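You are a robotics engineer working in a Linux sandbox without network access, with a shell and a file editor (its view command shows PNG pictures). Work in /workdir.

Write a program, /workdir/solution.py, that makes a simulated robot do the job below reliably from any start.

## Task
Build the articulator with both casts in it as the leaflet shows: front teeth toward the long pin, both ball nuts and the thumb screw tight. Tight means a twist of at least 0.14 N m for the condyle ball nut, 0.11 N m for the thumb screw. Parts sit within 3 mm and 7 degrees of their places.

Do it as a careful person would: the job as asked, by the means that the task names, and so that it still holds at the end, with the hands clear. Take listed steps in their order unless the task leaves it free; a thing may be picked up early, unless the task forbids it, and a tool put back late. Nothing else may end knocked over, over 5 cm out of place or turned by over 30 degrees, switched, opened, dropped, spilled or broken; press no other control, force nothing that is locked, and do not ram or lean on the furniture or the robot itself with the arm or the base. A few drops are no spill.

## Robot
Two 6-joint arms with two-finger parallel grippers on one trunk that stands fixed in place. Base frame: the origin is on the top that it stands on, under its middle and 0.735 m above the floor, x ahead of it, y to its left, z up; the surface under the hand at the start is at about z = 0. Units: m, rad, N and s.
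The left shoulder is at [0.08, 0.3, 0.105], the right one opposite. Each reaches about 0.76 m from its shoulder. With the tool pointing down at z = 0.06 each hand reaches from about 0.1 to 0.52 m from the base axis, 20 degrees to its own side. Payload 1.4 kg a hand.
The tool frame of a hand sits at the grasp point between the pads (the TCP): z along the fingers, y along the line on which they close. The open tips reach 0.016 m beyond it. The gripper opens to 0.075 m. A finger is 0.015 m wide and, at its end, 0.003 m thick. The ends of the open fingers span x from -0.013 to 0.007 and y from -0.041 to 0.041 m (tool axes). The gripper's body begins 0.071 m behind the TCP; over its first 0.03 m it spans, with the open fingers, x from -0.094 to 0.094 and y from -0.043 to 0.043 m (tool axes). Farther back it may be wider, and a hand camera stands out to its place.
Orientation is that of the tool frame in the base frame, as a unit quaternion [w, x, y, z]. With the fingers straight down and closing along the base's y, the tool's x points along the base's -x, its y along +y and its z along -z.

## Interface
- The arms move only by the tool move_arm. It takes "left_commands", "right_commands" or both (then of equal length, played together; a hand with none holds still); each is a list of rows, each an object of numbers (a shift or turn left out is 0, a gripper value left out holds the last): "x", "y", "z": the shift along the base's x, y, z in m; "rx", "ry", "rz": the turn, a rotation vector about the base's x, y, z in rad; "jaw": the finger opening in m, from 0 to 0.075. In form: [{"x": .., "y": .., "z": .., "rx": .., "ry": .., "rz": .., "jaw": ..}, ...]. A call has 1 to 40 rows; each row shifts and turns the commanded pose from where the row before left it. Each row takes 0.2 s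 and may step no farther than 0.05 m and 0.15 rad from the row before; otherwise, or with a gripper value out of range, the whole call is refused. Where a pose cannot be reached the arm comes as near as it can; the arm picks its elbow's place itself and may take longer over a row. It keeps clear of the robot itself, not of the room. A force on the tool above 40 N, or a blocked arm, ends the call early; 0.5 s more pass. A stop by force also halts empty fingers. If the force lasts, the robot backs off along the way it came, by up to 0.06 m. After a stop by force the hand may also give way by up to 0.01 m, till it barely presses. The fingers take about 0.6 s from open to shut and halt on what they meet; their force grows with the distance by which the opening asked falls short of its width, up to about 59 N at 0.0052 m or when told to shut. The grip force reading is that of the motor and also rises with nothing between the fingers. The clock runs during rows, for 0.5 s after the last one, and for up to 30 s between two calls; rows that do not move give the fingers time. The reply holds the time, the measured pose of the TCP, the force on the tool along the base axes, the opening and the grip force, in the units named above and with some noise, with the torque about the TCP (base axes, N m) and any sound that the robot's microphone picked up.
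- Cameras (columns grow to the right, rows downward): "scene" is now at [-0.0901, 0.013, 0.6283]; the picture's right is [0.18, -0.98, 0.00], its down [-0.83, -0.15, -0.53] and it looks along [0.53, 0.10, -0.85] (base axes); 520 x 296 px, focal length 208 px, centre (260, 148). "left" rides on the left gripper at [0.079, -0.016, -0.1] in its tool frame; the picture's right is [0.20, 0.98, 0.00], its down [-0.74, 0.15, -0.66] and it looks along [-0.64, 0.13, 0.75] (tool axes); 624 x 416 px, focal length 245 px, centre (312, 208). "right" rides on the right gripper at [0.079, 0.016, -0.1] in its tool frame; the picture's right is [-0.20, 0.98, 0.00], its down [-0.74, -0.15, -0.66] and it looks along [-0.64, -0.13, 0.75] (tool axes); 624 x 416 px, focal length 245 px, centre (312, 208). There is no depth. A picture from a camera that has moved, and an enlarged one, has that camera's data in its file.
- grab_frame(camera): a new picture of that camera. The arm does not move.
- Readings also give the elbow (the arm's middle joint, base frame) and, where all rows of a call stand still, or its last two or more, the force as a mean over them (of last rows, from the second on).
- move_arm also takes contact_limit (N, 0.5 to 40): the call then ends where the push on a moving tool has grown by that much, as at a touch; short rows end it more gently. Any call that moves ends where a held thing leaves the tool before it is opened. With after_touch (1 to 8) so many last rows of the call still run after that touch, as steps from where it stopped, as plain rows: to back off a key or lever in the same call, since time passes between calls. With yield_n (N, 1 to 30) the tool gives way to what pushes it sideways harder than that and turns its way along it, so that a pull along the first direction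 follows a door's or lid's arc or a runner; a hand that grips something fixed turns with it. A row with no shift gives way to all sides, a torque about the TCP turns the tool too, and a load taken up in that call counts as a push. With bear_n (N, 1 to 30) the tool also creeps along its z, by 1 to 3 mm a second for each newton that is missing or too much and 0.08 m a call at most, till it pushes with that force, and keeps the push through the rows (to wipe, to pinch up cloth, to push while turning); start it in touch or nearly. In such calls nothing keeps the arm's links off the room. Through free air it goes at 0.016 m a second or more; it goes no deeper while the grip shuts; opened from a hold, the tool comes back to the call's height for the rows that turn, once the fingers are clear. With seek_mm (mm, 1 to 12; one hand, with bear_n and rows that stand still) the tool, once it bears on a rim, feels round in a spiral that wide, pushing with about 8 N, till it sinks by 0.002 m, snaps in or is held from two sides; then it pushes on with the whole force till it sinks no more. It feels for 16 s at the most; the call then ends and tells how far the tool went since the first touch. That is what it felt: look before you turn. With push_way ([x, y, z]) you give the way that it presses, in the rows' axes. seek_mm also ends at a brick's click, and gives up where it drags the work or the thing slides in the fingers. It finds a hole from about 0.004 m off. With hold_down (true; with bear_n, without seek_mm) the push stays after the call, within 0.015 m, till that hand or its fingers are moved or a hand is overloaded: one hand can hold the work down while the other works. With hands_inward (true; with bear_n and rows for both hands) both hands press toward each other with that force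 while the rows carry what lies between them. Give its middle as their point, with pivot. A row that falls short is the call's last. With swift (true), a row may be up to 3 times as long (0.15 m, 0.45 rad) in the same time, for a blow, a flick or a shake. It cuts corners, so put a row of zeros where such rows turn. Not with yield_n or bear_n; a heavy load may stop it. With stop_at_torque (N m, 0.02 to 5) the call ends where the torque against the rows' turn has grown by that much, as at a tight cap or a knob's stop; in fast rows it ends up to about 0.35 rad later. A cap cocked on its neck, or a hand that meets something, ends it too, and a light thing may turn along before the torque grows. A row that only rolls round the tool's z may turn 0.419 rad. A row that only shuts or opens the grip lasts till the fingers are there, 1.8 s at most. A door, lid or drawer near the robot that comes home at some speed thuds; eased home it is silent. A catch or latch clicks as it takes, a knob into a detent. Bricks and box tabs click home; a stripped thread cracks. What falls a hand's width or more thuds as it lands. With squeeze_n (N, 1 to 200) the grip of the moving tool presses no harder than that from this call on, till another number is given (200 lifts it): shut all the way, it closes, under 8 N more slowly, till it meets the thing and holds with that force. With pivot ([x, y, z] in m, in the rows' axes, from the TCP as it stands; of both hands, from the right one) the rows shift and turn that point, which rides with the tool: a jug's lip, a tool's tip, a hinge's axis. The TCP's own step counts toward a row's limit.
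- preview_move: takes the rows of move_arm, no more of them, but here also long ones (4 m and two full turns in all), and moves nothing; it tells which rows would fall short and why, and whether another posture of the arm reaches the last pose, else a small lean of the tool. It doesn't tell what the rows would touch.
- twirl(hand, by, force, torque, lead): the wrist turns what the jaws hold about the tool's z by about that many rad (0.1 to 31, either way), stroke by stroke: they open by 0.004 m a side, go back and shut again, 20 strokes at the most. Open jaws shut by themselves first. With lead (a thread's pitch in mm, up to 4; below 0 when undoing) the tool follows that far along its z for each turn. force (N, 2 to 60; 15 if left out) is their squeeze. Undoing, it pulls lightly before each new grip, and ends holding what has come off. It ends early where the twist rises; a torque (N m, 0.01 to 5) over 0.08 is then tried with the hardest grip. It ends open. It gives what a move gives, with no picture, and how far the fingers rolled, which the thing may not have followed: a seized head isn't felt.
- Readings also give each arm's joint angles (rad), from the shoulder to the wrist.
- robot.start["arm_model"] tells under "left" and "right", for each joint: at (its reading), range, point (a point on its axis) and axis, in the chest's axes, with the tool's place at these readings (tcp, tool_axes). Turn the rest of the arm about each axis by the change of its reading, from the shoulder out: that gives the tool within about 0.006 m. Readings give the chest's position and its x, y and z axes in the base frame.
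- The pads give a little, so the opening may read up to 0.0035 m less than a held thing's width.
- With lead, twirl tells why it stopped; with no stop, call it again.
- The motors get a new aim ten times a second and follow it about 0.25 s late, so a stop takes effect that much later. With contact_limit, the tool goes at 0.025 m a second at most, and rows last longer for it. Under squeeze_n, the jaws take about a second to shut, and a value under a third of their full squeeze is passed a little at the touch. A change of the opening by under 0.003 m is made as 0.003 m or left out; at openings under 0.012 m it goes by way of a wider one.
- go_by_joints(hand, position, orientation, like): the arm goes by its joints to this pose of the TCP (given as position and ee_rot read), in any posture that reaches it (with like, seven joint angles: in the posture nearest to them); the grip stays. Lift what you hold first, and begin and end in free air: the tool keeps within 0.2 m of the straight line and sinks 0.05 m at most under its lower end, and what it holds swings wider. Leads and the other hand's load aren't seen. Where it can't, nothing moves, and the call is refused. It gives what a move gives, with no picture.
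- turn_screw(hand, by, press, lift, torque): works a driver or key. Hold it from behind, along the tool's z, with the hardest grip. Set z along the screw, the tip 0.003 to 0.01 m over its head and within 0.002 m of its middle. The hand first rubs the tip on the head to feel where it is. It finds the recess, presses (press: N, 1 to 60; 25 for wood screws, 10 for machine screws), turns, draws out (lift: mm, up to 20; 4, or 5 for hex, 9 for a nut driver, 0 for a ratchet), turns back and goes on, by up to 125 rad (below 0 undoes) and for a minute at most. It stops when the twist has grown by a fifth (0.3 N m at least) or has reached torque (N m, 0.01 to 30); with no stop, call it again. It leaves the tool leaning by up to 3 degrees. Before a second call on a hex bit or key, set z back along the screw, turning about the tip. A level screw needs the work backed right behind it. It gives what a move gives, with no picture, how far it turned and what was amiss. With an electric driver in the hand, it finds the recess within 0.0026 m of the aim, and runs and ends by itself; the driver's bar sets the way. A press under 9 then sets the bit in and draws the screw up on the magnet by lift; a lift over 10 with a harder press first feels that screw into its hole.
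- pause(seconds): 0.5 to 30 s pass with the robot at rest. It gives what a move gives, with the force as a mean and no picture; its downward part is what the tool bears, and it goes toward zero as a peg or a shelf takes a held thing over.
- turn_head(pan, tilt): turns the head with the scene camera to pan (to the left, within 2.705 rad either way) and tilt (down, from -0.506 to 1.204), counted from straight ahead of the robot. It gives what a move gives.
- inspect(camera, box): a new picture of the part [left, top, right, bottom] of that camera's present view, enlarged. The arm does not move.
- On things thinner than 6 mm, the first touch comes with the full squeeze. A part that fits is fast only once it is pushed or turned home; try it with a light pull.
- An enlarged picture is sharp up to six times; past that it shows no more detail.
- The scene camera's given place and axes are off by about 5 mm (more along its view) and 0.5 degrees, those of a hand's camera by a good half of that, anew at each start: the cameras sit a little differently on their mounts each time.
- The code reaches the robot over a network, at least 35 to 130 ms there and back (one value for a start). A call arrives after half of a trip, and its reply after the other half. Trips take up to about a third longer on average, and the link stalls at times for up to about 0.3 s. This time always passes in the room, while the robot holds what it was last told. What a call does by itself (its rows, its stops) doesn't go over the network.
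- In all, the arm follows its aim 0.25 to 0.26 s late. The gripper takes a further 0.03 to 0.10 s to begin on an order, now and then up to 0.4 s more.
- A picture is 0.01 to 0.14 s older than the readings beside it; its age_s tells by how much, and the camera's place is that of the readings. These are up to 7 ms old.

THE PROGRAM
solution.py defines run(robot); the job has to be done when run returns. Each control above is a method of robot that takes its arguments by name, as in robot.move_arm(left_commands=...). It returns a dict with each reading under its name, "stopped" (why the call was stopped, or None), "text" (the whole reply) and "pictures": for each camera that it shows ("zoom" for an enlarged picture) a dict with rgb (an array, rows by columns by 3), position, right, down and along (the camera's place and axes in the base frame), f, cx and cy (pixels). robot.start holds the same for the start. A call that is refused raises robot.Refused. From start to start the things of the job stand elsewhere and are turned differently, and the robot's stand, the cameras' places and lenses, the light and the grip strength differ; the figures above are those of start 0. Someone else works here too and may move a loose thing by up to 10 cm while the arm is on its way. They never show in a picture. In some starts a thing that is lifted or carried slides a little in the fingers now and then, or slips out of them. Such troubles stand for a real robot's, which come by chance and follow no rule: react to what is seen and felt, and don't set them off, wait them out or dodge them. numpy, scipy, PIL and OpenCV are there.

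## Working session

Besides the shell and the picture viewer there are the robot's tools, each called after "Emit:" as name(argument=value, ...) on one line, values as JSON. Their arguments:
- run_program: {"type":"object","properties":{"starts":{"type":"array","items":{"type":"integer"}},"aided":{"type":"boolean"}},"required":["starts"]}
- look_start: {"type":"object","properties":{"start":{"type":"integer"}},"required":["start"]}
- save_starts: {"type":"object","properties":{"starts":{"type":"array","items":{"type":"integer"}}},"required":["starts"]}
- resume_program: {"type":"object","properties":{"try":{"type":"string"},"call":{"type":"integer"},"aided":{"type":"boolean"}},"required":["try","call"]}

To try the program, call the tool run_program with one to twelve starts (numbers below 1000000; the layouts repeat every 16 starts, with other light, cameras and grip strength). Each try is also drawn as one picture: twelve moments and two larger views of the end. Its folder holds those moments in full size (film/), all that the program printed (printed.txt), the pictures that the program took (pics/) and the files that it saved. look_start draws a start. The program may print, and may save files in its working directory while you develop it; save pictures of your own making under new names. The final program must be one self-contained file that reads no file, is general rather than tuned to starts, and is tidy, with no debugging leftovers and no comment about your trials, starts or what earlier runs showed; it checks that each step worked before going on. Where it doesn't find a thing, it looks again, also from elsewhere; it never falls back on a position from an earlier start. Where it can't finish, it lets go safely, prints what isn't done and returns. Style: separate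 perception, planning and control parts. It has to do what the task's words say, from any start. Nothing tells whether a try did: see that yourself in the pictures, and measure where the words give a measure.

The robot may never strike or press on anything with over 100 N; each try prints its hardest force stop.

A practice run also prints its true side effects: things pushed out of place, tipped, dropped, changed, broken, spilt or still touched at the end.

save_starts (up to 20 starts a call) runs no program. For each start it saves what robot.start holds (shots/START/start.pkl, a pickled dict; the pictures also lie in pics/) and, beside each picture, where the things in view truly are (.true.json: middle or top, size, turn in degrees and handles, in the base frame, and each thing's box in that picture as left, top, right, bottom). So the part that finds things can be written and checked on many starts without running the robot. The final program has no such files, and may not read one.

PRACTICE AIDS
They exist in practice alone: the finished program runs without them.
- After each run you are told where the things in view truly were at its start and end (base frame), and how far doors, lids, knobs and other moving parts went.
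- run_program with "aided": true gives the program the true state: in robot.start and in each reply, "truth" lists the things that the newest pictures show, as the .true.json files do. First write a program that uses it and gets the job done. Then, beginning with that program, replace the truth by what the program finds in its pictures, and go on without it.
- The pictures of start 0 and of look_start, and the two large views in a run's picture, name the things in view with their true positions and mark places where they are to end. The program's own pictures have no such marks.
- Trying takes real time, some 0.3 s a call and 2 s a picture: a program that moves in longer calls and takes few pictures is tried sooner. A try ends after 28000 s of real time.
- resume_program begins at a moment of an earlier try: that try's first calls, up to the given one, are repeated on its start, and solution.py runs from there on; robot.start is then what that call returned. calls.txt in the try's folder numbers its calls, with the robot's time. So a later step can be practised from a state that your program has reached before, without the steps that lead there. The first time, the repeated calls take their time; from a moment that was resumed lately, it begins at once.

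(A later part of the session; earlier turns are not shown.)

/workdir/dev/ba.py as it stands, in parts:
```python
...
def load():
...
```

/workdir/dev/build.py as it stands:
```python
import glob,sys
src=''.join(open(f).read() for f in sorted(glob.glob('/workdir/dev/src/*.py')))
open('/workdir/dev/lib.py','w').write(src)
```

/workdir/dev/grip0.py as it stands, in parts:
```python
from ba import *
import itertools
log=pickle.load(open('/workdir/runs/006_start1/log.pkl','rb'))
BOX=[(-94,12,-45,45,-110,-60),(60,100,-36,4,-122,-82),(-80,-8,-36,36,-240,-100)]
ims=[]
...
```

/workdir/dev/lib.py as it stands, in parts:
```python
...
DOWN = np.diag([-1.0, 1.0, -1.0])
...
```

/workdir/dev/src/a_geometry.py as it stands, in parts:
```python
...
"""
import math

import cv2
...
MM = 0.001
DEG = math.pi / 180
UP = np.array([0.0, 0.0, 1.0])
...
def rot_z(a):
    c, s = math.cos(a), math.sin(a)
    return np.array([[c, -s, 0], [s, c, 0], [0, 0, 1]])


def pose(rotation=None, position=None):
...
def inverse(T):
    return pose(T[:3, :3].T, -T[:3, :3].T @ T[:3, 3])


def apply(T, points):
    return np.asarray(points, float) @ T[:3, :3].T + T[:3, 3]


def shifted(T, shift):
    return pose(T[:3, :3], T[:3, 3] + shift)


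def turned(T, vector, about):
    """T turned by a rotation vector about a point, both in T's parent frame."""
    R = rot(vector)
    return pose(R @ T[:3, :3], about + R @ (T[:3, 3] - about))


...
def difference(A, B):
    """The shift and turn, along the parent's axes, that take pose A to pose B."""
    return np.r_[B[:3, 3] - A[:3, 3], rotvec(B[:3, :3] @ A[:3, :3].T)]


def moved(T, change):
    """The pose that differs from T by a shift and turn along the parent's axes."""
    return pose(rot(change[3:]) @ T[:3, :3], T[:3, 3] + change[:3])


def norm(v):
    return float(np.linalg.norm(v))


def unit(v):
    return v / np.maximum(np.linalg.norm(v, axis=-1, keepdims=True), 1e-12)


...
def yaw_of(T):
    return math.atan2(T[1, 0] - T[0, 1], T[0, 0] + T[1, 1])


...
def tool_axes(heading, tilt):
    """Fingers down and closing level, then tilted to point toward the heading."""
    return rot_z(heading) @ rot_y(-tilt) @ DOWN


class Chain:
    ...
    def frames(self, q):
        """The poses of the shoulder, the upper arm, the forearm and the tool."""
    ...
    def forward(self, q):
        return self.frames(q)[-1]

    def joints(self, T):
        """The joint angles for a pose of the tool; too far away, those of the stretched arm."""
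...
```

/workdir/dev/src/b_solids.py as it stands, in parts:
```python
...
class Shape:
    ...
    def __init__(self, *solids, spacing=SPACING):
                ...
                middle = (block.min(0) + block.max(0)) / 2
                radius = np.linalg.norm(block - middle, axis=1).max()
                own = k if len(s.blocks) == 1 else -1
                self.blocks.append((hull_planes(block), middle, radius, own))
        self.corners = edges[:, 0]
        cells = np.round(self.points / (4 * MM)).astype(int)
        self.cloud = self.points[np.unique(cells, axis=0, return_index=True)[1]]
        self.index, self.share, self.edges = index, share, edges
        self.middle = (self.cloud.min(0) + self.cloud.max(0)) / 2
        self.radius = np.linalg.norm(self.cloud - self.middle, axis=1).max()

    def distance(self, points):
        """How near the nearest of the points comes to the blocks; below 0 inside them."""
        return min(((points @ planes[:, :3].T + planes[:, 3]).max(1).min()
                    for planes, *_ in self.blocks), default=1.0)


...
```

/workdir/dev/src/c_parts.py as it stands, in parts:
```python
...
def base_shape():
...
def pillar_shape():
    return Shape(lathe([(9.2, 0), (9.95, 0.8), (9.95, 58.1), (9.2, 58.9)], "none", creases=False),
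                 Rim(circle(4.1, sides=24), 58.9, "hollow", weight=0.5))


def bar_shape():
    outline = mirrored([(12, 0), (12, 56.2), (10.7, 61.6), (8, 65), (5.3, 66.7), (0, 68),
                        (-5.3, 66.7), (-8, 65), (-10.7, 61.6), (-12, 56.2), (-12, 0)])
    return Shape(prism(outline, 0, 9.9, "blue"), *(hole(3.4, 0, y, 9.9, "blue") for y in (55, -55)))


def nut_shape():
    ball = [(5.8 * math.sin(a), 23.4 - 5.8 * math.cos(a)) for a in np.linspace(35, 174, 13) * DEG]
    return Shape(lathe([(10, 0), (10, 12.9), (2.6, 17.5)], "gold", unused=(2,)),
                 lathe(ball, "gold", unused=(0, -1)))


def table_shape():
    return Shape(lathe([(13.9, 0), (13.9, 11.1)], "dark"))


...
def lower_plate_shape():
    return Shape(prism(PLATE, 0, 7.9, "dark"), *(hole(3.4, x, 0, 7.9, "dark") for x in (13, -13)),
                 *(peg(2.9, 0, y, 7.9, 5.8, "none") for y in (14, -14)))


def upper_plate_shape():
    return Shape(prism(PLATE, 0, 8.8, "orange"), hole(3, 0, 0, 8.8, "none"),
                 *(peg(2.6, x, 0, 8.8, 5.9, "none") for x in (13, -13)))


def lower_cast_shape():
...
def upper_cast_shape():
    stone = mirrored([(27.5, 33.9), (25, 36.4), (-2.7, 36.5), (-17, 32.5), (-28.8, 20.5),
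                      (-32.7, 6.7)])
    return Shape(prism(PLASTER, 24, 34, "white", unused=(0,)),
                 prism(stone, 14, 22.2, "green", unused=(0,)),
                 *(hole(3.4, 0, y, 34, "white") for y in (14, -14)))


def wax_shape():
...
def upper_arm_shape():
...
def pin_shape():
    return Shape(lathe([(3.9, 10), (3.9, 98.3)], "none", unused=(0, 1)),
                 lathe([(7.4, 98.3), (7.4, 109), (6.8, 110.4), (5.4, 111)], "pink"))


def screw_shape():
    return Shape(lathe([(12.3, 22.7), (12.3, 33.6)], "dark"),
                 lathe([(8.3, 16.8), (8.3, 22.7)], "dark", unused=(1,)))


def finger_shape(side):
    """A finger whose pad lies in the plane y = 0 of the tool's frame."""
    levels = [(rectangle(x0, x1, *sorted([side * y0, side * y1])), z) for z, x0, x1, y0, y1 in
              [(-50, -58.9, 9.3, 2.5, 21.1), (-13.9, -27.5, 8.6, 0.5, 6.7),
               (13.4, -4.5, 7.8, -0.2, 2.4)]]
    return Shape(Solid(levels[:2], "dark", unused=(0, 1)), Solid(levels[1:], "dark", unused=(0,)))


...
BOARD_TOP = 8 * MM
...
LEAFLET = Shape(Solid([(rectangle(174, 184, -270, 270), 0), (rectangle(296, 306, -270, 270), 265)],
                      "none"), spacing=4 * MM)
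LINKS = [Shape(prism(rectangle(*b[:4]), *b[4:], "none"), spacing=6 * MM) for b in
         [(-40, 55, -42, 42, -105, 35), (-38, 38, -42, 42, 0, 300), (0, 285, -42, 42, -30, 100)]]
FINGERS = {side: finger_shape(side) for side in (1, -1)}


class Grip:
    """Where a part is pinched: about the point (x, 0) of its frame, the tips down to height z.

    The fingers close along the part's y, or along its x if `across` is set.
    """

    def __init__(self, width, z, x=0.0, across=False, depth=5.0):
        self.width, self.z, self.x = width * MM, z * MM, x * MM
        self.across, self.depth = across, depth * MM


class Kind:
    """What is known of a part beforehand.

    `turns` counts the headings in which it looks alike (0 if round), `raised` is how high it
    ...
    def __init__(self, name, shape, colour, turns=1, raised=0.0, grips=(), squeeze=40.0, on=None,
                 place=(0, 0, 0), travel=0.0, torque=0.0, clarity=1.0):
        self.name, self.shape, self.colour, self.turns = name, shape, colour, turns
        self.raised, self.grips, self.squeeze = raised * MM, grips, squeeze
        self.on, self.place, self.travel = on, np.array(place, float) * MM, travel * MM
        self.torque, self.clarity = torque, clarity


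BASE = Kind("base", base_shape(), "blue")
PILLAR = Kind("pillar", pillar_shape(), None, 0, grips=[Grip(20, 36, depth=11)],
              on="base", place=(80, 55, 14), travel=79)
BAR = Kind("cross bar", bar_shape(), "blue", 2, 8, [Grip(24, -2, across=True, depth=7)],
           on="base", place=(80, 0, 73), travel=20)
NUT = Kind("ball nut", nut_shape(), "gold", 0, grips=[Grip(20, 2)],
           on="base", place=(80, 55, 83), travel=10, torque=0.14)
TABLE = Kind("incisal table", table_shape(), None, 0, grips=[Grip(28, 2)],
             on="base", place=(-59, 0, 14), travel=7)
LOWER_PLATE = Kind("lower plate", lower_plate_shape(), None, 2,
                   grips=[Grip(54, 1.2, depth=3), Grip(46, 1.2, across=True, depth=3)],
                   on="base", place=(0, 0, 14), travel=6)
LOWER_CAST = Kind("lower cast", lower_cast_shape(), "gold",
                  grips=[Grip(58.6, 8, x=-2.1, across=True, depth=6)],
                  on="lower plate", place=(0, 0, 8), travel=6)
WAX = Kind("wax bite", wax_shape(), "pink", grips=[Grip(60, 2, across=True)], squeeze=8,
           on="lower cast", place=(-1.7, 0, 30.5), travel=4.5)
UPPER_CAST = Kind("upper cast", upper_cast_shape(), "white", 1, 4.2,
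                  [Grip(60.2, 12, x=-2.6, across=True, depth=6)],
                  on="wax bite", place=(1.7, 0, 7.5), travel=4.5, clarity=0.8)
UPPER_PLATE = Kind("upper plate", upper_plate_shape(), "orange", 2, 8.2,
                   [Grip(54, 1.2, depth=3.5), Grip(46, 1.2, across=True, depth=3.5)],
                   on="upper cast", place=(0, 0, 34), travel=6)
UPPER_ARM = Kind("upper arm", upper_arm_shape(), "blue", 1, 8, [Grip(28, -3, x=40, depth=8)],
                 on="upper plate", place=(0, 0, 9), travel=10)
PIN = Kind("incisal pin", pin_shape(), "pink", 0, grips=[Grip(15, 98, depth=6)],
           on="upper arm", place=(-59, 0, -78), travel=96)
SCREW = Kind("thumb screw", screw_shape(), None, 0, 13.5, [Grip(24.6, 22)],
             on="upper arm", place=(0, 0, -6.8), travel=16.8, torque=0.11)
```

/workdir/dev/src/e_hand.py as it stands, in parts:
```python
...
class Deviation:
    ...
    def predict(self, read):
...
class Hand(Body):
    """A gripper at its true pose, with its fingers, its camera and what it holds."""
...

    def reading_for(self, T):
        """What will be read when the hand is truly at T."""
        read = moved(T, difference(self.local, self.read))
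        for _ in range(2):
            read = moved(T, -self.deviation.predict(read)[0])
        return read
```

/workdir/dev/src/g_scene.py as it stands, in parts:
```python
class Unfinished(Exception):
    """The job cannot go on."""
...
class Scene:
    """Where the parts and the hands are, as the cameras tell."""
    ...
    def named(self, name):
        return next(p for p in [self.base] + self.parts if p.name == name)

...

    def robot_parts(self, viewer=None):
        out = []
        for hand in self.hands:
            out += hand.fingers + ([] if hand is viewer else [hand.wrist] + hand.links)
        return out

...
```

```bash
cd /workdir/dev; cat > src/h_plan.py <<'E'


# =============================================================================================
# Planning
# =============================================================================================

def gap(a, A, b, B, enough):
    """The distance between two shapes at these poses; beyond `enough` it is not worked out."""
    least = enough
    for one, other, T in ((a, b, inverse(B) @ A), (b, a, inverse(A) @ B)):
        if norm(apply(T, one.middle) - other.middle) > one.radius + other.radius + enough:
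            break
        points = apply(T, one.cloud)
        near = points[((points > other.low - enough) & (points < other.high + enough)).all(1)]
        if len(near):
            least = min(least, other.distance(near))
    return least


def lowest(shape, T):
    return float((shape.cloud @ T[2, :3]).min() + T[2, 3])


def highest(shape, T):
    return float((shape.cloud @ T[2, :3]).max() + T[2, 3])


def holding(grip, heading, tilt):
    """The pose of the tool, in a part's frame, for a grip."""
    R = tool_axes(heading, tilt)
    height = grip.z - (FINGERTIP @ R[2]).min()
    reach = (grip.z + grip.depth - height) / R[2, 2]
    return pose(R, np.r_[[grip.x, 0] - reach * R[:2, 2], height])


class Grasp:
    """How a hand takes a part (`hold`), and how the part is then turned at its seat (`turn`)."""

    def __init__(self, hand, grip, hold, turn):
        self.hand, self.grip, self.hold, self.turn = hand, grip, hold, turn
        self.opening = min(WIDEST, grip.width + 14 * MM)


class Planner:
    """Chooses grasps and ways that the arms can reach and that keep clear of everything."""

    MARGIN = 0.07
    ENOUGH = 25 * MM
    ARRIVAL = 14 * MM
    TILTS = np.arange(0, 56, 5) * DEG

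    def __init__(self, scene):
        self.scene = scene

    def obstacles(self, hand, *spared):
        """(shape, pose, extra distance) of all that the arm must not touch."""
        other = self.scene.other(hand)
        things = [t for t in self.scene.things() if t not in spared and t is not hand.load]
        return ([(t.shape, t.T, 0.0) for t in things] + [(LEAFLET, self.scene.leaflet.T, 5 * MM)]
                + [(b.shape, b.T, 10 * MM) for b in other.fingers + [other.wrist] + other.links])

    def room(self, hand, T, width, obstacles, load=None):
        """The least distance from the obstacles with the tool at T; bulky pieces count as nearer."""
        pieces = [(shape, T @ pose(None, [0, side * width / 2, 0]), 0.0)
                  for side, shape in FINGERS.items()]
        pieces.append((hand.wrist.shape, T, 5 * MM))
        pieces += [(shape, frame, 8 * MM) for shape, frame in
                   zip(LINKS[1:], hand.chain.frames(hand.chain.joints(T))[1:])]
        least = min(self.ENOUGH, lowest(hand.wrist.shape, T) - BOARD_TOP - 5 * MM)
        if load is not None:
            pieces.append((load.shape, T @ load.local, 0.0))
        for a, A, extra in pieces:
            for b, B, more in obstacles:
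                least = min(least, gap(a, A, b, B, least + extra + more) - extra - more)
        return least

    # ---- grasps

    def strain(self, hand, error, poses):
        """A cost for coming near the ends of the joints' ranges."""
        margin = min(hand.chain.margin(moved(T, -error)) for T in poses)
        if margin < self.MARGIN:
            return math.inf
        q = hand.chain.joints(poses[0])
        return 12 * max(0.0, 0.22 - margin) + 0.25 * q[5] ** 2 + 0.4 * q[4] ** 2

    def crowding(self, hand, poses, width, obstacles):
        """A cost for coming near other things."""
        room = min(self.room(hand, T, width, obstacles) for T in poses)
        return math.inf if room < 1.5 * MM else 3 * max(0.0, 1 - room / (10 * MM)) ** 2

    def options(self, hand, part):
        """(strain, grasp, poses at the pick, poses at the seat) of the grasps within reach."""
        kind, seat = part.kind, self.scene.seat(part)
        errors = [hand.error_near(T[:3, 3]) for T in (part.T, seat)]
        rise = kind.travel + self.ARRIVAL
        for grip, tilt in itertools.product(kind.grips, self.TILTS):
            if kind.turns:
                headings = (0.5 * grip.across + np.arange(2)) * math.pi
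                turns = np.arange(kind.turns) * math.pi
            else:
                headings = turns = np.arange(24) * 15 * DEG
            picks = []
            for heading in headings:
                T = part.T @ holding(grip, heading, tilt)
                poses = [T, shifted(T, kind.lift * UP)]
                picks.append((self.strain(hand, errors[0], poses), heading, poses))
            for pick_cost, heading, pick in sorted(picks, key=lambda p: p[0])[:9]:
                if pick_cost == math.inf:
                    break
                hold = holding(grip, heading, tilt)
                for turn in turns:
                    T = seat @ pose(rot_z(turn)) @ hold
                    place = [T, shifted(T, rise * UP)]
                    cost = pick_cost + self.strain(hand, errors[1], place) + grip.cost(tilt)
                    if cost < math.inf:
                        yield cost, Grasp(hand, grip, hold, turn), pick, place

    def grasp(self, part):
        """The best grasp with which one of the hands can bring the part to its seat."""
        options = [o for hand in self.scene.hands for o in self.options(hand, part)]
        things = [(t.shape, t.T, 0.0) for t in self.scene.things() + [self.scene.leaflet]
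                  if t is not part]
        known = {}

        def crowding(grasp, poses, width):
            key = (grasp.hand.side, poses[0].round(5).tobytes())
            if key not in known:
                known[key] = self.crowding(grasp.hand, poses, width, things)
            return known[key]

        best = (math.inf, None)
        for cost, grasp, pick, place in sorted(options, key=lambda o: o[0]):
            if cost >= best[0]:
                break
            cost += crowding(grasp, pick, grasp.opening)
            if cost < best[0]:
                cost += crowding(grasp, place, grasp.grip.width + RELEASE)
            best = min(best, (cost, grasp), key=lambda b: b[0])
        return best[1]

    # ---- ways

    def raised(self, hand, T, height, back=0.0):
        """A pose above T and nearer the shoulder, tilted as far as the arm needs to reach it."""
        out = unit((T[:3, 3] - hand.chain.foot) * [1, 1, 0])
        T = shifted(T, max(0.0, height - T[2, 3]) * UP - back * out)
        poses = [turned(T, np.cross(out, UP) * a, T[:3, 3]) for a in np.arange(0, 41, 2) * DEG]
        return max(poses, key=lambda P: min(hand.chain.margin(P), 1.5 * self.MARGIN))

    @staticmethod
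    def by_joints(chain, poses):
        """Closely spaced poses on the way that joins these with even motions of the joints."""
        out = []
        for A, B in zip(poses, poses[1:]):
            a, b, change = chain.joints(A), chain.joints(B), difference(A, B)
            count = math.ceil(max(norm(change[:3]) / (12 * MM), np.abs(b - a).max() / 0.06, 1))
            out += [chain.forward(a + (b - a) * k / count) for k in range(1, count + 1)]
        return out

    def route(self, hand, start, goal, width):
        """Poses, as they are read, from the start to the goal through free air."""
        obstacles = self.obstacles(hand)
        errors = [hand.deviation.predict(T)[0] for T in (start, goal)]

        def room(T, share):
            T = moved(T, errors[0] + share * (errors[1] - errors[0]))
            ends = [(FINGERS[1], T)] + ([(hand.load.shape, T @ hand.load.local)] if hand.load else [])
            return min(self.room(hand, T, width, obstacles, hand.load),
                       0.5 * (min(lowest(*end) for end in ends) - BOARD_TOP))

        ends = [(start, room(start, 0)), (goal, room(goal, 1))]
        level, best = max(start[2, 3], goal[2, 3]), (math.inf, None)
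        for rise, back in ((None, 0), (0, 0), (25, 0), (50, 20), (80, 50), (120, 90)):
            via = [] if rise is None else [self.raised(hand, T, level + rise * MM, back * MM)
                                           for T in (start, goal)]
            if any(hand.chain.margin(T) < 0.03 for T in via):
                continue
            way, lack = self.by_joints(hand.chain, [start] + via + [goal]), 0.0
            for k in range(0, len(way) - 1, 2):
                need = min([20 * MM] + [free + 0.25 * norm((way[k] - T)[:3, 3]) for T, free in ends])
                lack = max(lack, need - room(way[k], k / len(way)))
                if lack >= best[0]:
                    break
            best = min(best, (lack, way), key=lambda b: b[0])
            if lack < 3 * MM:
                break
        if best[0] > 14 * MM:
            raise Unfinished(f"the {hand.side} arm has no free way")
        return best[1]
E
python3 - <<'E'
import re
def sub(f,a,b,n=1):
    s=open(f).read();assert a in s,(f,a);open(f,'w').write(s.replace(a,b,n))
sub('src/a_geometry.py','import math\n','import itertools\nimport math\n')
sub('src/b_solids.py',"        self.middle = (self.cloud.min(0) + self.cloud.max(0)) / 2\n","        self.low, self.high = self.corners.min(0), self.corners.max(0)\n        self.middle = (self.low + self.high) / 2\n")
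sub('src/c_parts.py',"FINGERS = {side: finger_shape(side) for side in (1, -1)}\n","""FINGERS = {side: finger_shape(side) for side in (1, -1)}
FINGERTIP = np.array([[-5.0, 0, 14.0], [7.8, 0, 14.0]]) * MM
WIDEST, RELEASE = 75 * MM, 9 * MM
""")
sub('src/c_parts.py',"""        self.across, self.depth = across, depth * MM
""","""        self.across, self.depth = across, depth * MM

    def cost(self, tilt):
        \"\"\"A tilted pad covers less of a part, which tells most where the grip is shallow.\"\"\"
        return tilt * (1.0 + 6 * MM / self.depth)
""")
sub('src/c_parts.py',"place=(0, 0, 0), travel=0.0, torque=0.0, clarity=1.0):","place=(0, 0, 0), travel=0.0, lift=25.0, torque=0.0, clarity=1.0):")
sub('src/c_parts.py',"self.torque, self.clarity = torque, clarity","self.lift, self.torque, self.clarity = lift * MM, torque, clarity")
sub('src/c_parts.py',"place=(-59, 0, -78), travel=96)","place=(-59, 0, -78), travel=96, lift=40)")
sub('src/e_hand.py','''    def reading_for(self, T):''','''    def error_near(self, point):
        """The usual difference from the read to the true pose, for work at about this point."""
        heading = math.atan2(*(point - self.chain.foot)[1::-1])
        read = pose(tool_axes(heading, 20 * DEG), point + 30 * MM * UP)
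        return self.deviation.predict(read)[0]

    def reading_for(self, T):''')
E
cat > t_plan.py <<'E'
from fitlib import *
import sys,time
np.set_printoptions(precision=2,suppress=True,linewidth=170)
KIT={PILLAR:[(-70,310),(-70,365)],BAR:[(115,290)],TABLE:[(-79,-255)],LOWER_PLATE:[(-70,240)],LOWER_CAST:[(20,150)],WAX:[(108.3,150)],UPPER_CAST:[(-75,140)],UPPER_PLATE:[(133,-150)],UPPER_ARM:[(50.5,-310)],NUT:[(20,295),(20,350)],PIN:[(-79,-365)],SCREW:[(-79,-315)]}
def true_scene(st):
    start=pickle.load(open(f'/workdir/shots/{st}/start.pkl','rb'))
    th={t['name']:t for f in('scene','left','right') for t in json.load(open(f'/workdir/shots/{st}/pics/000_{f}.true.json'))['things']}
    H=[Hand(s,start) for s in('left','right')];S=Scene(None,H)
    a=np.array(th['lower cast']['centre'][:2]);b=np.array(th['upper arm']['centre'][:2]);yaw=(th['lower cast']['yaw']+90)*DEG
    o=a-(rot_z(yaw)@[.018,.150,0])[:2]
    S.base.local=pose(rot_z(yaw),[*o,BOARD_TOP]);S.board.local=S.base.local.copy();S.base.pose_known=S.holder.pose_known=True
    S.holder.local=S.base.T@pose(None,[-.079,-.34,0]);K={k:list(v) for k,v in KIT.items()}
    for p in S.parts: x,y=K[p.kind].pop(0);p.local=S.base.T@pose(None,[x*MM,y*MM,p.kind.raised]);p.pose_known=True
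    return S
if __name__=='__main__':
  for st in map(int,sys.argv[1:]):
    S=true_scene(st);P=Planner(S);out=[];t0=time.time()
    for p in S.parts:
        g=P.grasp(p)
        if g is None: out.append(f'{p.name}:NONE')
        else:
            T=S.seat(p)@pose(rot_z(g.turn))@g.hold;th=[(t.shape,t.T,0) for t in S.things()+[S.leaflet] if t is not p]
            out.append(f"{p.name[:2]+p.name[-3:]}:{g.hand.side[0]}{math.acos(-g.hold[2,2])/DEG:.0f}{'x' if g.grip.across else ''}/{g.hand.chain.joints(T)[5]/DEG:.0f}/{P.room(g.hand,p.T@g.hold,g.opening,th)*1e3:.0f},{P.room(g.hand,T,g.grip.width+RELEASE,th)*1e3:.0f}")
        p.local=S.seat(p);p.fitted=True
    print(st,' '.join(out),f'{time.time()-t0:.0f}s')
E
python3 - <<'E'
def sub(f,a,b,n=1):
    s=open(f).read();assert a in s,(f,a);open(f,'w').write(s.replace(a,b,n))
sub('/workdir/dev/src/g_scene.py','''    def robot_parts(self''','''    def other(self, hand):
        return next(h for h in self.hands if h is not hand)

    def seat(self, part):
        """Where a part is to sit: upright on the one under it, as that has been seen."""
        under = self.named(part.kind.on)
        upright = pose(rot_z(yaw_of(under.T)), under.position)
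        return upright @ pose(None, part.place)

    def robot_parts(self''')
E
python3 build.py; export OMP_NUM_THREADS=1 OPENBLAS_NUM_THREADS=1; python3 t_plan.py 0 1 2 3 4 5 6 7 > /tmp/a & python3 t_plan.py 8 9 10 11 12 13 14 15 > /tmp/b; wait; cat /tmp/a /tmp/b
```

```text
0 pilar:l25/2/17,11 pilar:l20/4/25,11 crbar:l25x/-66/25,25 banut:l20/2/22,3 banut:l15/-25/25,3 inble:r5/10/12,3 loate:l0x/-53/25,2 loast:l20x/-59/10,7 waite:l20x/-59/10,9 upast:l5x/-54/23,8 upate:r25x/31/10,2 upper arm:NONE inpin:r35/10/25,3 threw:r25/2/6,5 5s
1 pilar:l25/2/17,11 pilar:l20/4/25,11 crbar:l25x/-67/25,25 banut:l20/2/22,3 banut:l15/-26/25,3 inble:r10/10/12,3 loate:l0x/-53/25,2 loast:l20x/-60/10,7 waite:l20x/-60/10,9 upast:l5x/-55/23,8 upate:r25x/32/10,2 upper arm:NONE inpin:r35/-4/25,3 threw:l30/1/6,6 5s
2 pilar:l30/1/18,11 pilar:l20/4/25,11 crbar:l35x/-69/13,18 banut:l25/1/23,3 banut:l15/-11/25,3 inble:r5/8/12,3 loate:l0x/-54/25,2 loast:l20x/-60/10,7 waite:l20x/-60/10,9 upast:l10x/-57/25,8 upate:r20x/30/10,2 uparm:r30/-57/6,9 inpin:r35/-21/25,4 threw:r25/-29/6,6 4s
3 pilar:l15/-5/14,11 pilar:l15/-6/25,11 crbar:l10x/-55/25,25 banut:l10/-5/18,3 banut:l5/-19/25,3 inble:l10/-9/11,3 loate:l0x/-43/25,2 loast:l20x/-50/10,7 waite:l20x/-50/10,9 upast:l0x/-43/14,9 upate:l20/42/17,2 upper arm:NONE inpin:r40/-12/25,4 threw:l25/11/6,6 5s
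4 pilar:l15/6/14,11 pilar:l15/5/25,11 crbar:l10x/-59/25,25 banut:l10/6/18,3 banut:l5/-37/25,3 inble:l5/-12/11,3 loate:l0x/-46/25,2 loast:l20x/-54/10,7 waite:l20x/-55/10,9 upast:l0x/-46/14,9 upate:l20/38/17,2 upper arm:NONE inpin:l40/1/25,4 threw:l20/7/6,6 5s
5 pilar:l20/5/17,11 pilar:l15/5/25,11 crbar:l15x/-62/25,25 banut:l15/5/21,3 banut:l10/-24/25,3 inble:r10/11/12,3 loate:l0x/-49/25,2 loast:l20x/-56/10,7 waite:l20x/-56/10,9 upast:l0x/-49/14,9 upate:l20/35/17,2 upper arm:NONE inpin:r40/-17/25,4 threw:l25/5/6,6 5s
6 pilar:l20/-6/17,11 pilar:l15/-5/25,11 crbar:l15x/-57/25,25 banut:l15/-6/21,3 banut:l10/-19/25,3 inble:r10/18/12,3 loate:l0x/-44/25,2 loast:l20x/-50/10,7 waite:l20x/-50/10,9 upast:l0x/-43/14,9 upate:l25/43/25,2 upper arm:NONE inpin:r40/-10/25,4 threw:l30/11/6,6 6s
7 pilar:l30/4/22,11 pilar:l25/7/25,11 crbar:l35x/-65/13,18 banut:l25/4/23,3 banut:l20/-23/25,3 inble:r0/23/11,3 loate:l0x/-52/25,2 loast:l20x/-57/10,7 waite:l20x/-57/10,9 upast:l10x/-54/25,8 upate:r20x/32/10,2 uparm:r25/-54/13,9 inpin:r35/-19/25,4 threw:r20/-12/6,5 4s
8 pilar:l20/5/17,11 pilar:l15/6/25,11 crbar:l15x/-61/25,25 banut:l15/5/21,3 banut:l10/-23/25,3 inble:r10/10/12,3 loate:l0x/-49/25,2 loast:l20x/-56/10,7 waite:l20x/-56/10,9 upast:l0x/-49/14,9 upate:l25/36/25,2 upper arm:NONE inpin:r40/-18/25,4 threw:l30/5/6,6 6s
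9 pilar:l20/1/17,11 pilar:l20/2/25,11 crbar:l25x/-68/25,25 banut:l15/1/21,3 banut:l15/-27/25,3 inble:r5/3/17,3 loate:l0x/-54/25,2 loast:l20x/-61/10,7 waite:l20x/-61/10,9 upast:l5x/-56/23,8 upate:r20x/25/10,2 upper arm:NONE inpin:r35/18/25,4 threw:r25/25/6,6 5s
10 pilar:l15/-6/14,11 pilar:l15/-7/25,11 crbar:l5x/-54/25,25 banut:l10/-6/18,3 banut:l5/-34/25,3 inble:l5/-8/11,3 loate:l0x/-43/25,2 loast:l20x/-50/10,7 waite:l20x/-51/10,9 upast:l0x/-43/14,9 upate:l20/42/17,2 upper arm:NONE inpin:l40/6/25,4 threw:l20/11/5,6 5s
11 pilar:l20/6/17,11 pilar:l15/6/25,11 crbar:l10x/-59/25,25 banut:l10/6/18,3 banut:l10/-23/25,3 inble:l10/-15/11,3 loate:l0x/-48/25,2 loast:l20x/-55/10,7 waite:l20x/-55/10,9 upast:l0x/-47/14,9 upate:l20/37/17,2 upper arm:NONE inpin:l40/-1/25,4 threw:l25/6/6,6 5s
12 pilar:l20/6/17,11 pilar:l15/7/25,11 crbar:l15x/-60/25,25 banut:l15/6/21,3 banut:l10/-22/25,3 inble:l15/-16/15,3 loate:l0x/-48/25,2 loast:l20x/-55/10,7 waite:l20x/-55/10,9 upast:l0x/-48/14,9 upate:l25/38/25,2 upper arm:NONE inpin:r40/-12/25,4 threw:l30/6/6,6 5s
13 pilar:l20/7/17,11 pilar:l15/-7/25,11 crbar:l15x/-59/25,25 banut:l15/7/21,3 banut:l10/-21/25,3 inble:r10/17/12,3 loate:l0x/-46/25,2 loast:l20x/-53/10,7 waite:l20x/-53/10,9 upast:l0x/-46/14,9 upate:l25/39/25,2 upper arm:NONE inpin:r40/-11/25,4 threw:l30/8/6,6 5s
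14 pilar:l20/4/16,11 pilar:l15/4/25,11 crbar:l15x/-62/25,25 banut:l10/4/18,3 banut:l10/-24/25,3 inble:l10/-17/11,3 loate:l0x/-49/25,2 loast:l20x/-57/10,7 waite:l20x/-57/10,9 upast:l0x/-49/14,9 upate:l20/35/17,2 upper arm:NONE inpin:l40/-3/25,4 threw:l25/5/6,6 5s
15 pilar:l25/1/17,11 pilar:l20/3/25,11 crbar:l30x/-69/23,22 banut:l20/1/22,3 banut:l15/-26/25,3 inble:r5/4/12,3 loate:l0x/-55/25,2 loast:l20x/-61/10,7 waite:l20x/-61/10,9 upast:l5x/-56/23,8 upate:r20x/26/10,2 uparm:r30/-61/6,9 inpin:r35/19/25,4 threw:r25/27/6,6 5s
```

```bash
cd /workdir/dev; cat > ed.py <<'E'
def sub(f,a,b,n=1):
    f='/workdir/dev/'+f if not f.startswith('/') else f
    s=open(f).read();assert a in s,(f,a);open(f,'w').write(s.replace(a,b,n))
def cut(f,a,b,new):
    """replace from the start of a up to (not including) b; b None = end"""
    f='/workdir/dev/'+f if not f.startswith('/') else f
    s=open(f).read();i=s.index(a);j=len(s) if b is None else s.index(b,i+1);open(f,'w').write(s[:i]+new+s[j:])
E
python3 - <<'E'
from ed import *
cut('src/c_parts.py','class Grip:','    def cost(','''class Grip:
    """Where a part is pinched: about the point (x, 0) of its frame, the tips down to height z.

    The fingers close along the part's y, turned by any of the headings (degrees).  The middle of
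    the contact lies `depth` above the tips.
    """

    def __init__(self, width, z, x=0.0, headings=(0,), depth=5.0):
        self.width, self.z, self.x, self.depth = width * MM, z * MM, x * MM, depth * MM
        self.headings = np.r_[headings, np.add(headings, 180)] * DEG

''')
cut('src/c_parts.py','BASE = Kind(',None,'''ACROSS, ALL_ROUND = (90,), range(0, 180, 15)
BASE = Kind("base", base_shape(), "blue")
PILLAR = Kind("pillar", pillar_shape(), None, 0, 0, [Grip(20, 36, 0, ALL_ROUND, 11)],
              on="base", place=(80, 55, 14), travel=79, clarity=0.9)
BAR = Kind("cross bar", bar_shape(), "blue", 2, 8, [Grip(24, -2, 0, ACROSS, 7)],
           on="base", place=(80, 0, 73), travel=20)
NUT = Kind("ball nut", nut_shape(), "gold", 0, 0, [Grip(20, 2.5, 0, ALL_ROUND)],
           on="base", place=(80, 55, 83), travel=10, torque=0.14)
TABLE = Kind("incisal table", table_shape(), None, 0, 0, [Grip(28, 2, 0, ALL_ROUND)],
             on="base", place=(-59, 0, 14), travel=7)
LOWER_PLATE = Kind("lower plate", lower_plate_shape(), None, 2, 0,
                   [Grip(54, 1.7, depth=3), Grip(46, 1.7, 0, ACROSS, 3)],
                   on="base", place=(0, 0, 14), travel=6)
LOWER_CAST = Kind("lower cast", lower_cast_shape(), "gold", 1, 0, [Grip(58.6, 8, -2.1, ACROSS, 6)],
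                  on="lower plate", place=(0, 0, 8), travel=6)
WAX = Kind("wax bite", wax_shape(), "pink", 1, 0, [Grip(60, 2, 0, ACROSS)], squeeze=8,
           on="lower cast", place=(-1.7, 0, 30.5), travel=4.5)
UPPER_CAST = Kind("upper cast", upper_cast_shape(), "white", 1, 4.2,
                  [Grip(60.2, 12, -2.6, ACROSS, 6)],
                  on="wax bite", place=(1.7, 0, 7.5), travel=4.5, clarity=0.8)
UPPER_PLATE = Kind("upper plate", upper_plate_shape(), "orange", 2, 8.2,
                   [Grip(54, 1.7, depth=3.5), Grip(46, 1.7, 0, ACROSS, 3.5)],
                   on="upper cast", place=(0, 0, 34), travel=6)
UPPER_ARM = Kind("upper arm", upper_arm_shape(), "blue", 1, 8,
                 [Grip(28, -3, 40, depth=8), Grip(52, 0.5, 0, range(-30, 31, 10), 4.5)],
                 on="upper plate", place=(0, 0, 9), travel=10)
PIN = Kind("incisal pin", pin_shape(), "pink", 0, 0, [Grip(15, 98, 0, ALL_ROUND, 6)],
           on="upper arm", place=(-59, 0, -78), travel=96, lift=40)
SCREW = Kind("thumb screw", screw_shape(), None, 0, 13.5, [Grip(24.6, 22, 0, ALL_ROUND)],
             on="upper arm", place=(0, 0, -6.8), travel=16.8, torque=0.11)
''')
cut('src/h_plan.py','            if kind.turns:\n','            picks = []','            turns = np.arange(kind.turns) * math.pi if kind.turns else grip.headings\n')
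sub('src/h_plan.py','for heading in headings:','for heading in grip.headings:')
sub('t_plan.py',"{'x' if g.grip.across else ''}","w{g.grip.width*1e3:.0f}")
E
cat > t_ua.py <<'E'
from t_plan import *
for st in range(16):
    S=true_scene(st);P=Planner(S)
    for p in S.parts:
        if p.kind is UPPER_ARM: break
        p.local=S.seat(p)
    th=[(t.shape,t.T,0) for t in S.things()+[S.leaflet] if t is not p];o=sorted(P.options(S.hands[1],p),key=lambda o:o[0]);g=P.grasp(p)
    f=lambda g:f"t{math.acos(-g.hold[2,2])/DEG:.0f}h{yaw_of(g.hold@pose(DOWN))/DEG:.0f}w{g.grip.width*1e3:.0f}/{P.room(g.hand,p.T@g.hold,g.opening,th)*1e3:.0f},{P.room(g.hand,S.seat(p)@g.hold,g.grip.width+RELEASE,th)*1e3:.0f}"
    print(st,g and f(g),'|',len(o),[f(x[1]) for x in o[:5]])
E
python3 build.py; export OMP_NUM_THREADS=1 OPENBLAS_NUM_THREADS=1; python3 t_ua.py
```

```text
0 t45h-30w52/9,4 | 36 ['t25h30w52/-20,3', 't25h20w52/-6,3', 't30h30w52/-21,3', 't30h20w52/-8,4', 't30h10w52/-1,3']
1 t45h-30w52/9,4 | 31 ['t25h30w52/-20,3', 't30h30w52/-21,3', 't30h20w52/-8,4', 't30h10w52/-1,3', 't35h30w52/-22,3']
2 t30h0w28/6,9 | 41 ['t20h30w52/-17,3', 't25h30w52/-20,3', 't25h20w52/-6,3', 't30h30w52/-21,3', 't30h20w52/-8,4']
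3 t35h-30w52/17,4 | 27 ['t30h30w52/-21,3', 't35h30w52/-22,3', 't35h20w52/-14,4', 't35h10w52/-8,4', 't40h30w52/-19,3']
4 t30h-30w52/17,4 | 16 ['t40h30w52/-19,3', 't40h20w52/-13,4', 't45h30w52/-17,3', 't45h20w52/-15,4', 't45h10w52/-16,4']
5 t35h-30w52/17,4 | 28 ['t30h30w52/-21,3', 't30h20w52/-8,4', 't35h30w52/-22,3', 't35h20w52/-14,4', 't35h10w52/-8,4']
6 t40h-30w52/16,4 | 30 ['t30h30w52/-21,3', 't30h20w52/-8,4', 't35h30w52/-22,3', 't35h20w52/-14,4', 't35h10w52/-8,4']
7 t25h0w28/13,9 | 47 ['t20h30w52/-17,3', 't20h20w52/-6,3', 't25h30w52/-20,3', 't25h20w52/-6,3', 't30h0w28/6,9']
8 t40h-30w52/16,4 | 31 ['t25h30w52/-20,3', 't30h30w52/-21,3', 't30h20w52/-8,4', 't35h30w52/-22,3', 't30h10w52/-1,3']
9 t40h-30w52/16,4 | 33 ['t25h30w52/-20,3', 't25h20w52/-6,3', 't30h30w52/-21,3', 't30h20w52/-8,4', 't30h10w52/-1,3']
10 t30h-30w52/17,4 | 22 ['t35h30w52/-22,3', 't35h20w52/-14,4', 't40h30w52/-19,3', 't40h20w52/-13,4', 't40h10w52/-15,4']
11 t35h-30w52/17,4 | 22 ['t35h30w52/-22,3', 't35h20w52/-14,4', 't40h30w52/-19,3', 't40h20w52/-13,4', 't40h10w52/-15,4']
12 t40h-30w52/16,4 | 26 ['t30h30w52/-21,3', 't35h30w52/-22,3', 't35h20w52/-14,4', 't35h10w52/-8,4', 't40h30w52/-19,3']
13 t40h-30w52/16,4 | 28 ['t30h30w52/-21,3', 't35h30w52/-22,3', 't35h20w52/-14,4', 't30h20w52/-8,4', 't35h10w52/-8,4']
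14 t35h-30w52/17,4 | 19 ['t35h30w52/-22,3', 't40h30w52/-19,3', 't40h20w52/-13,4', 't40h10w52/-15,4', 't45h30w52/-17,3']
15 t30h0w28/6,9 | 36 ['t20h30w52/-17,3', 't25h30w52/-20,3', 't25h20w52/-7,3', 't30h30w52/-21,3', 't30h20w52/-8,4']
```

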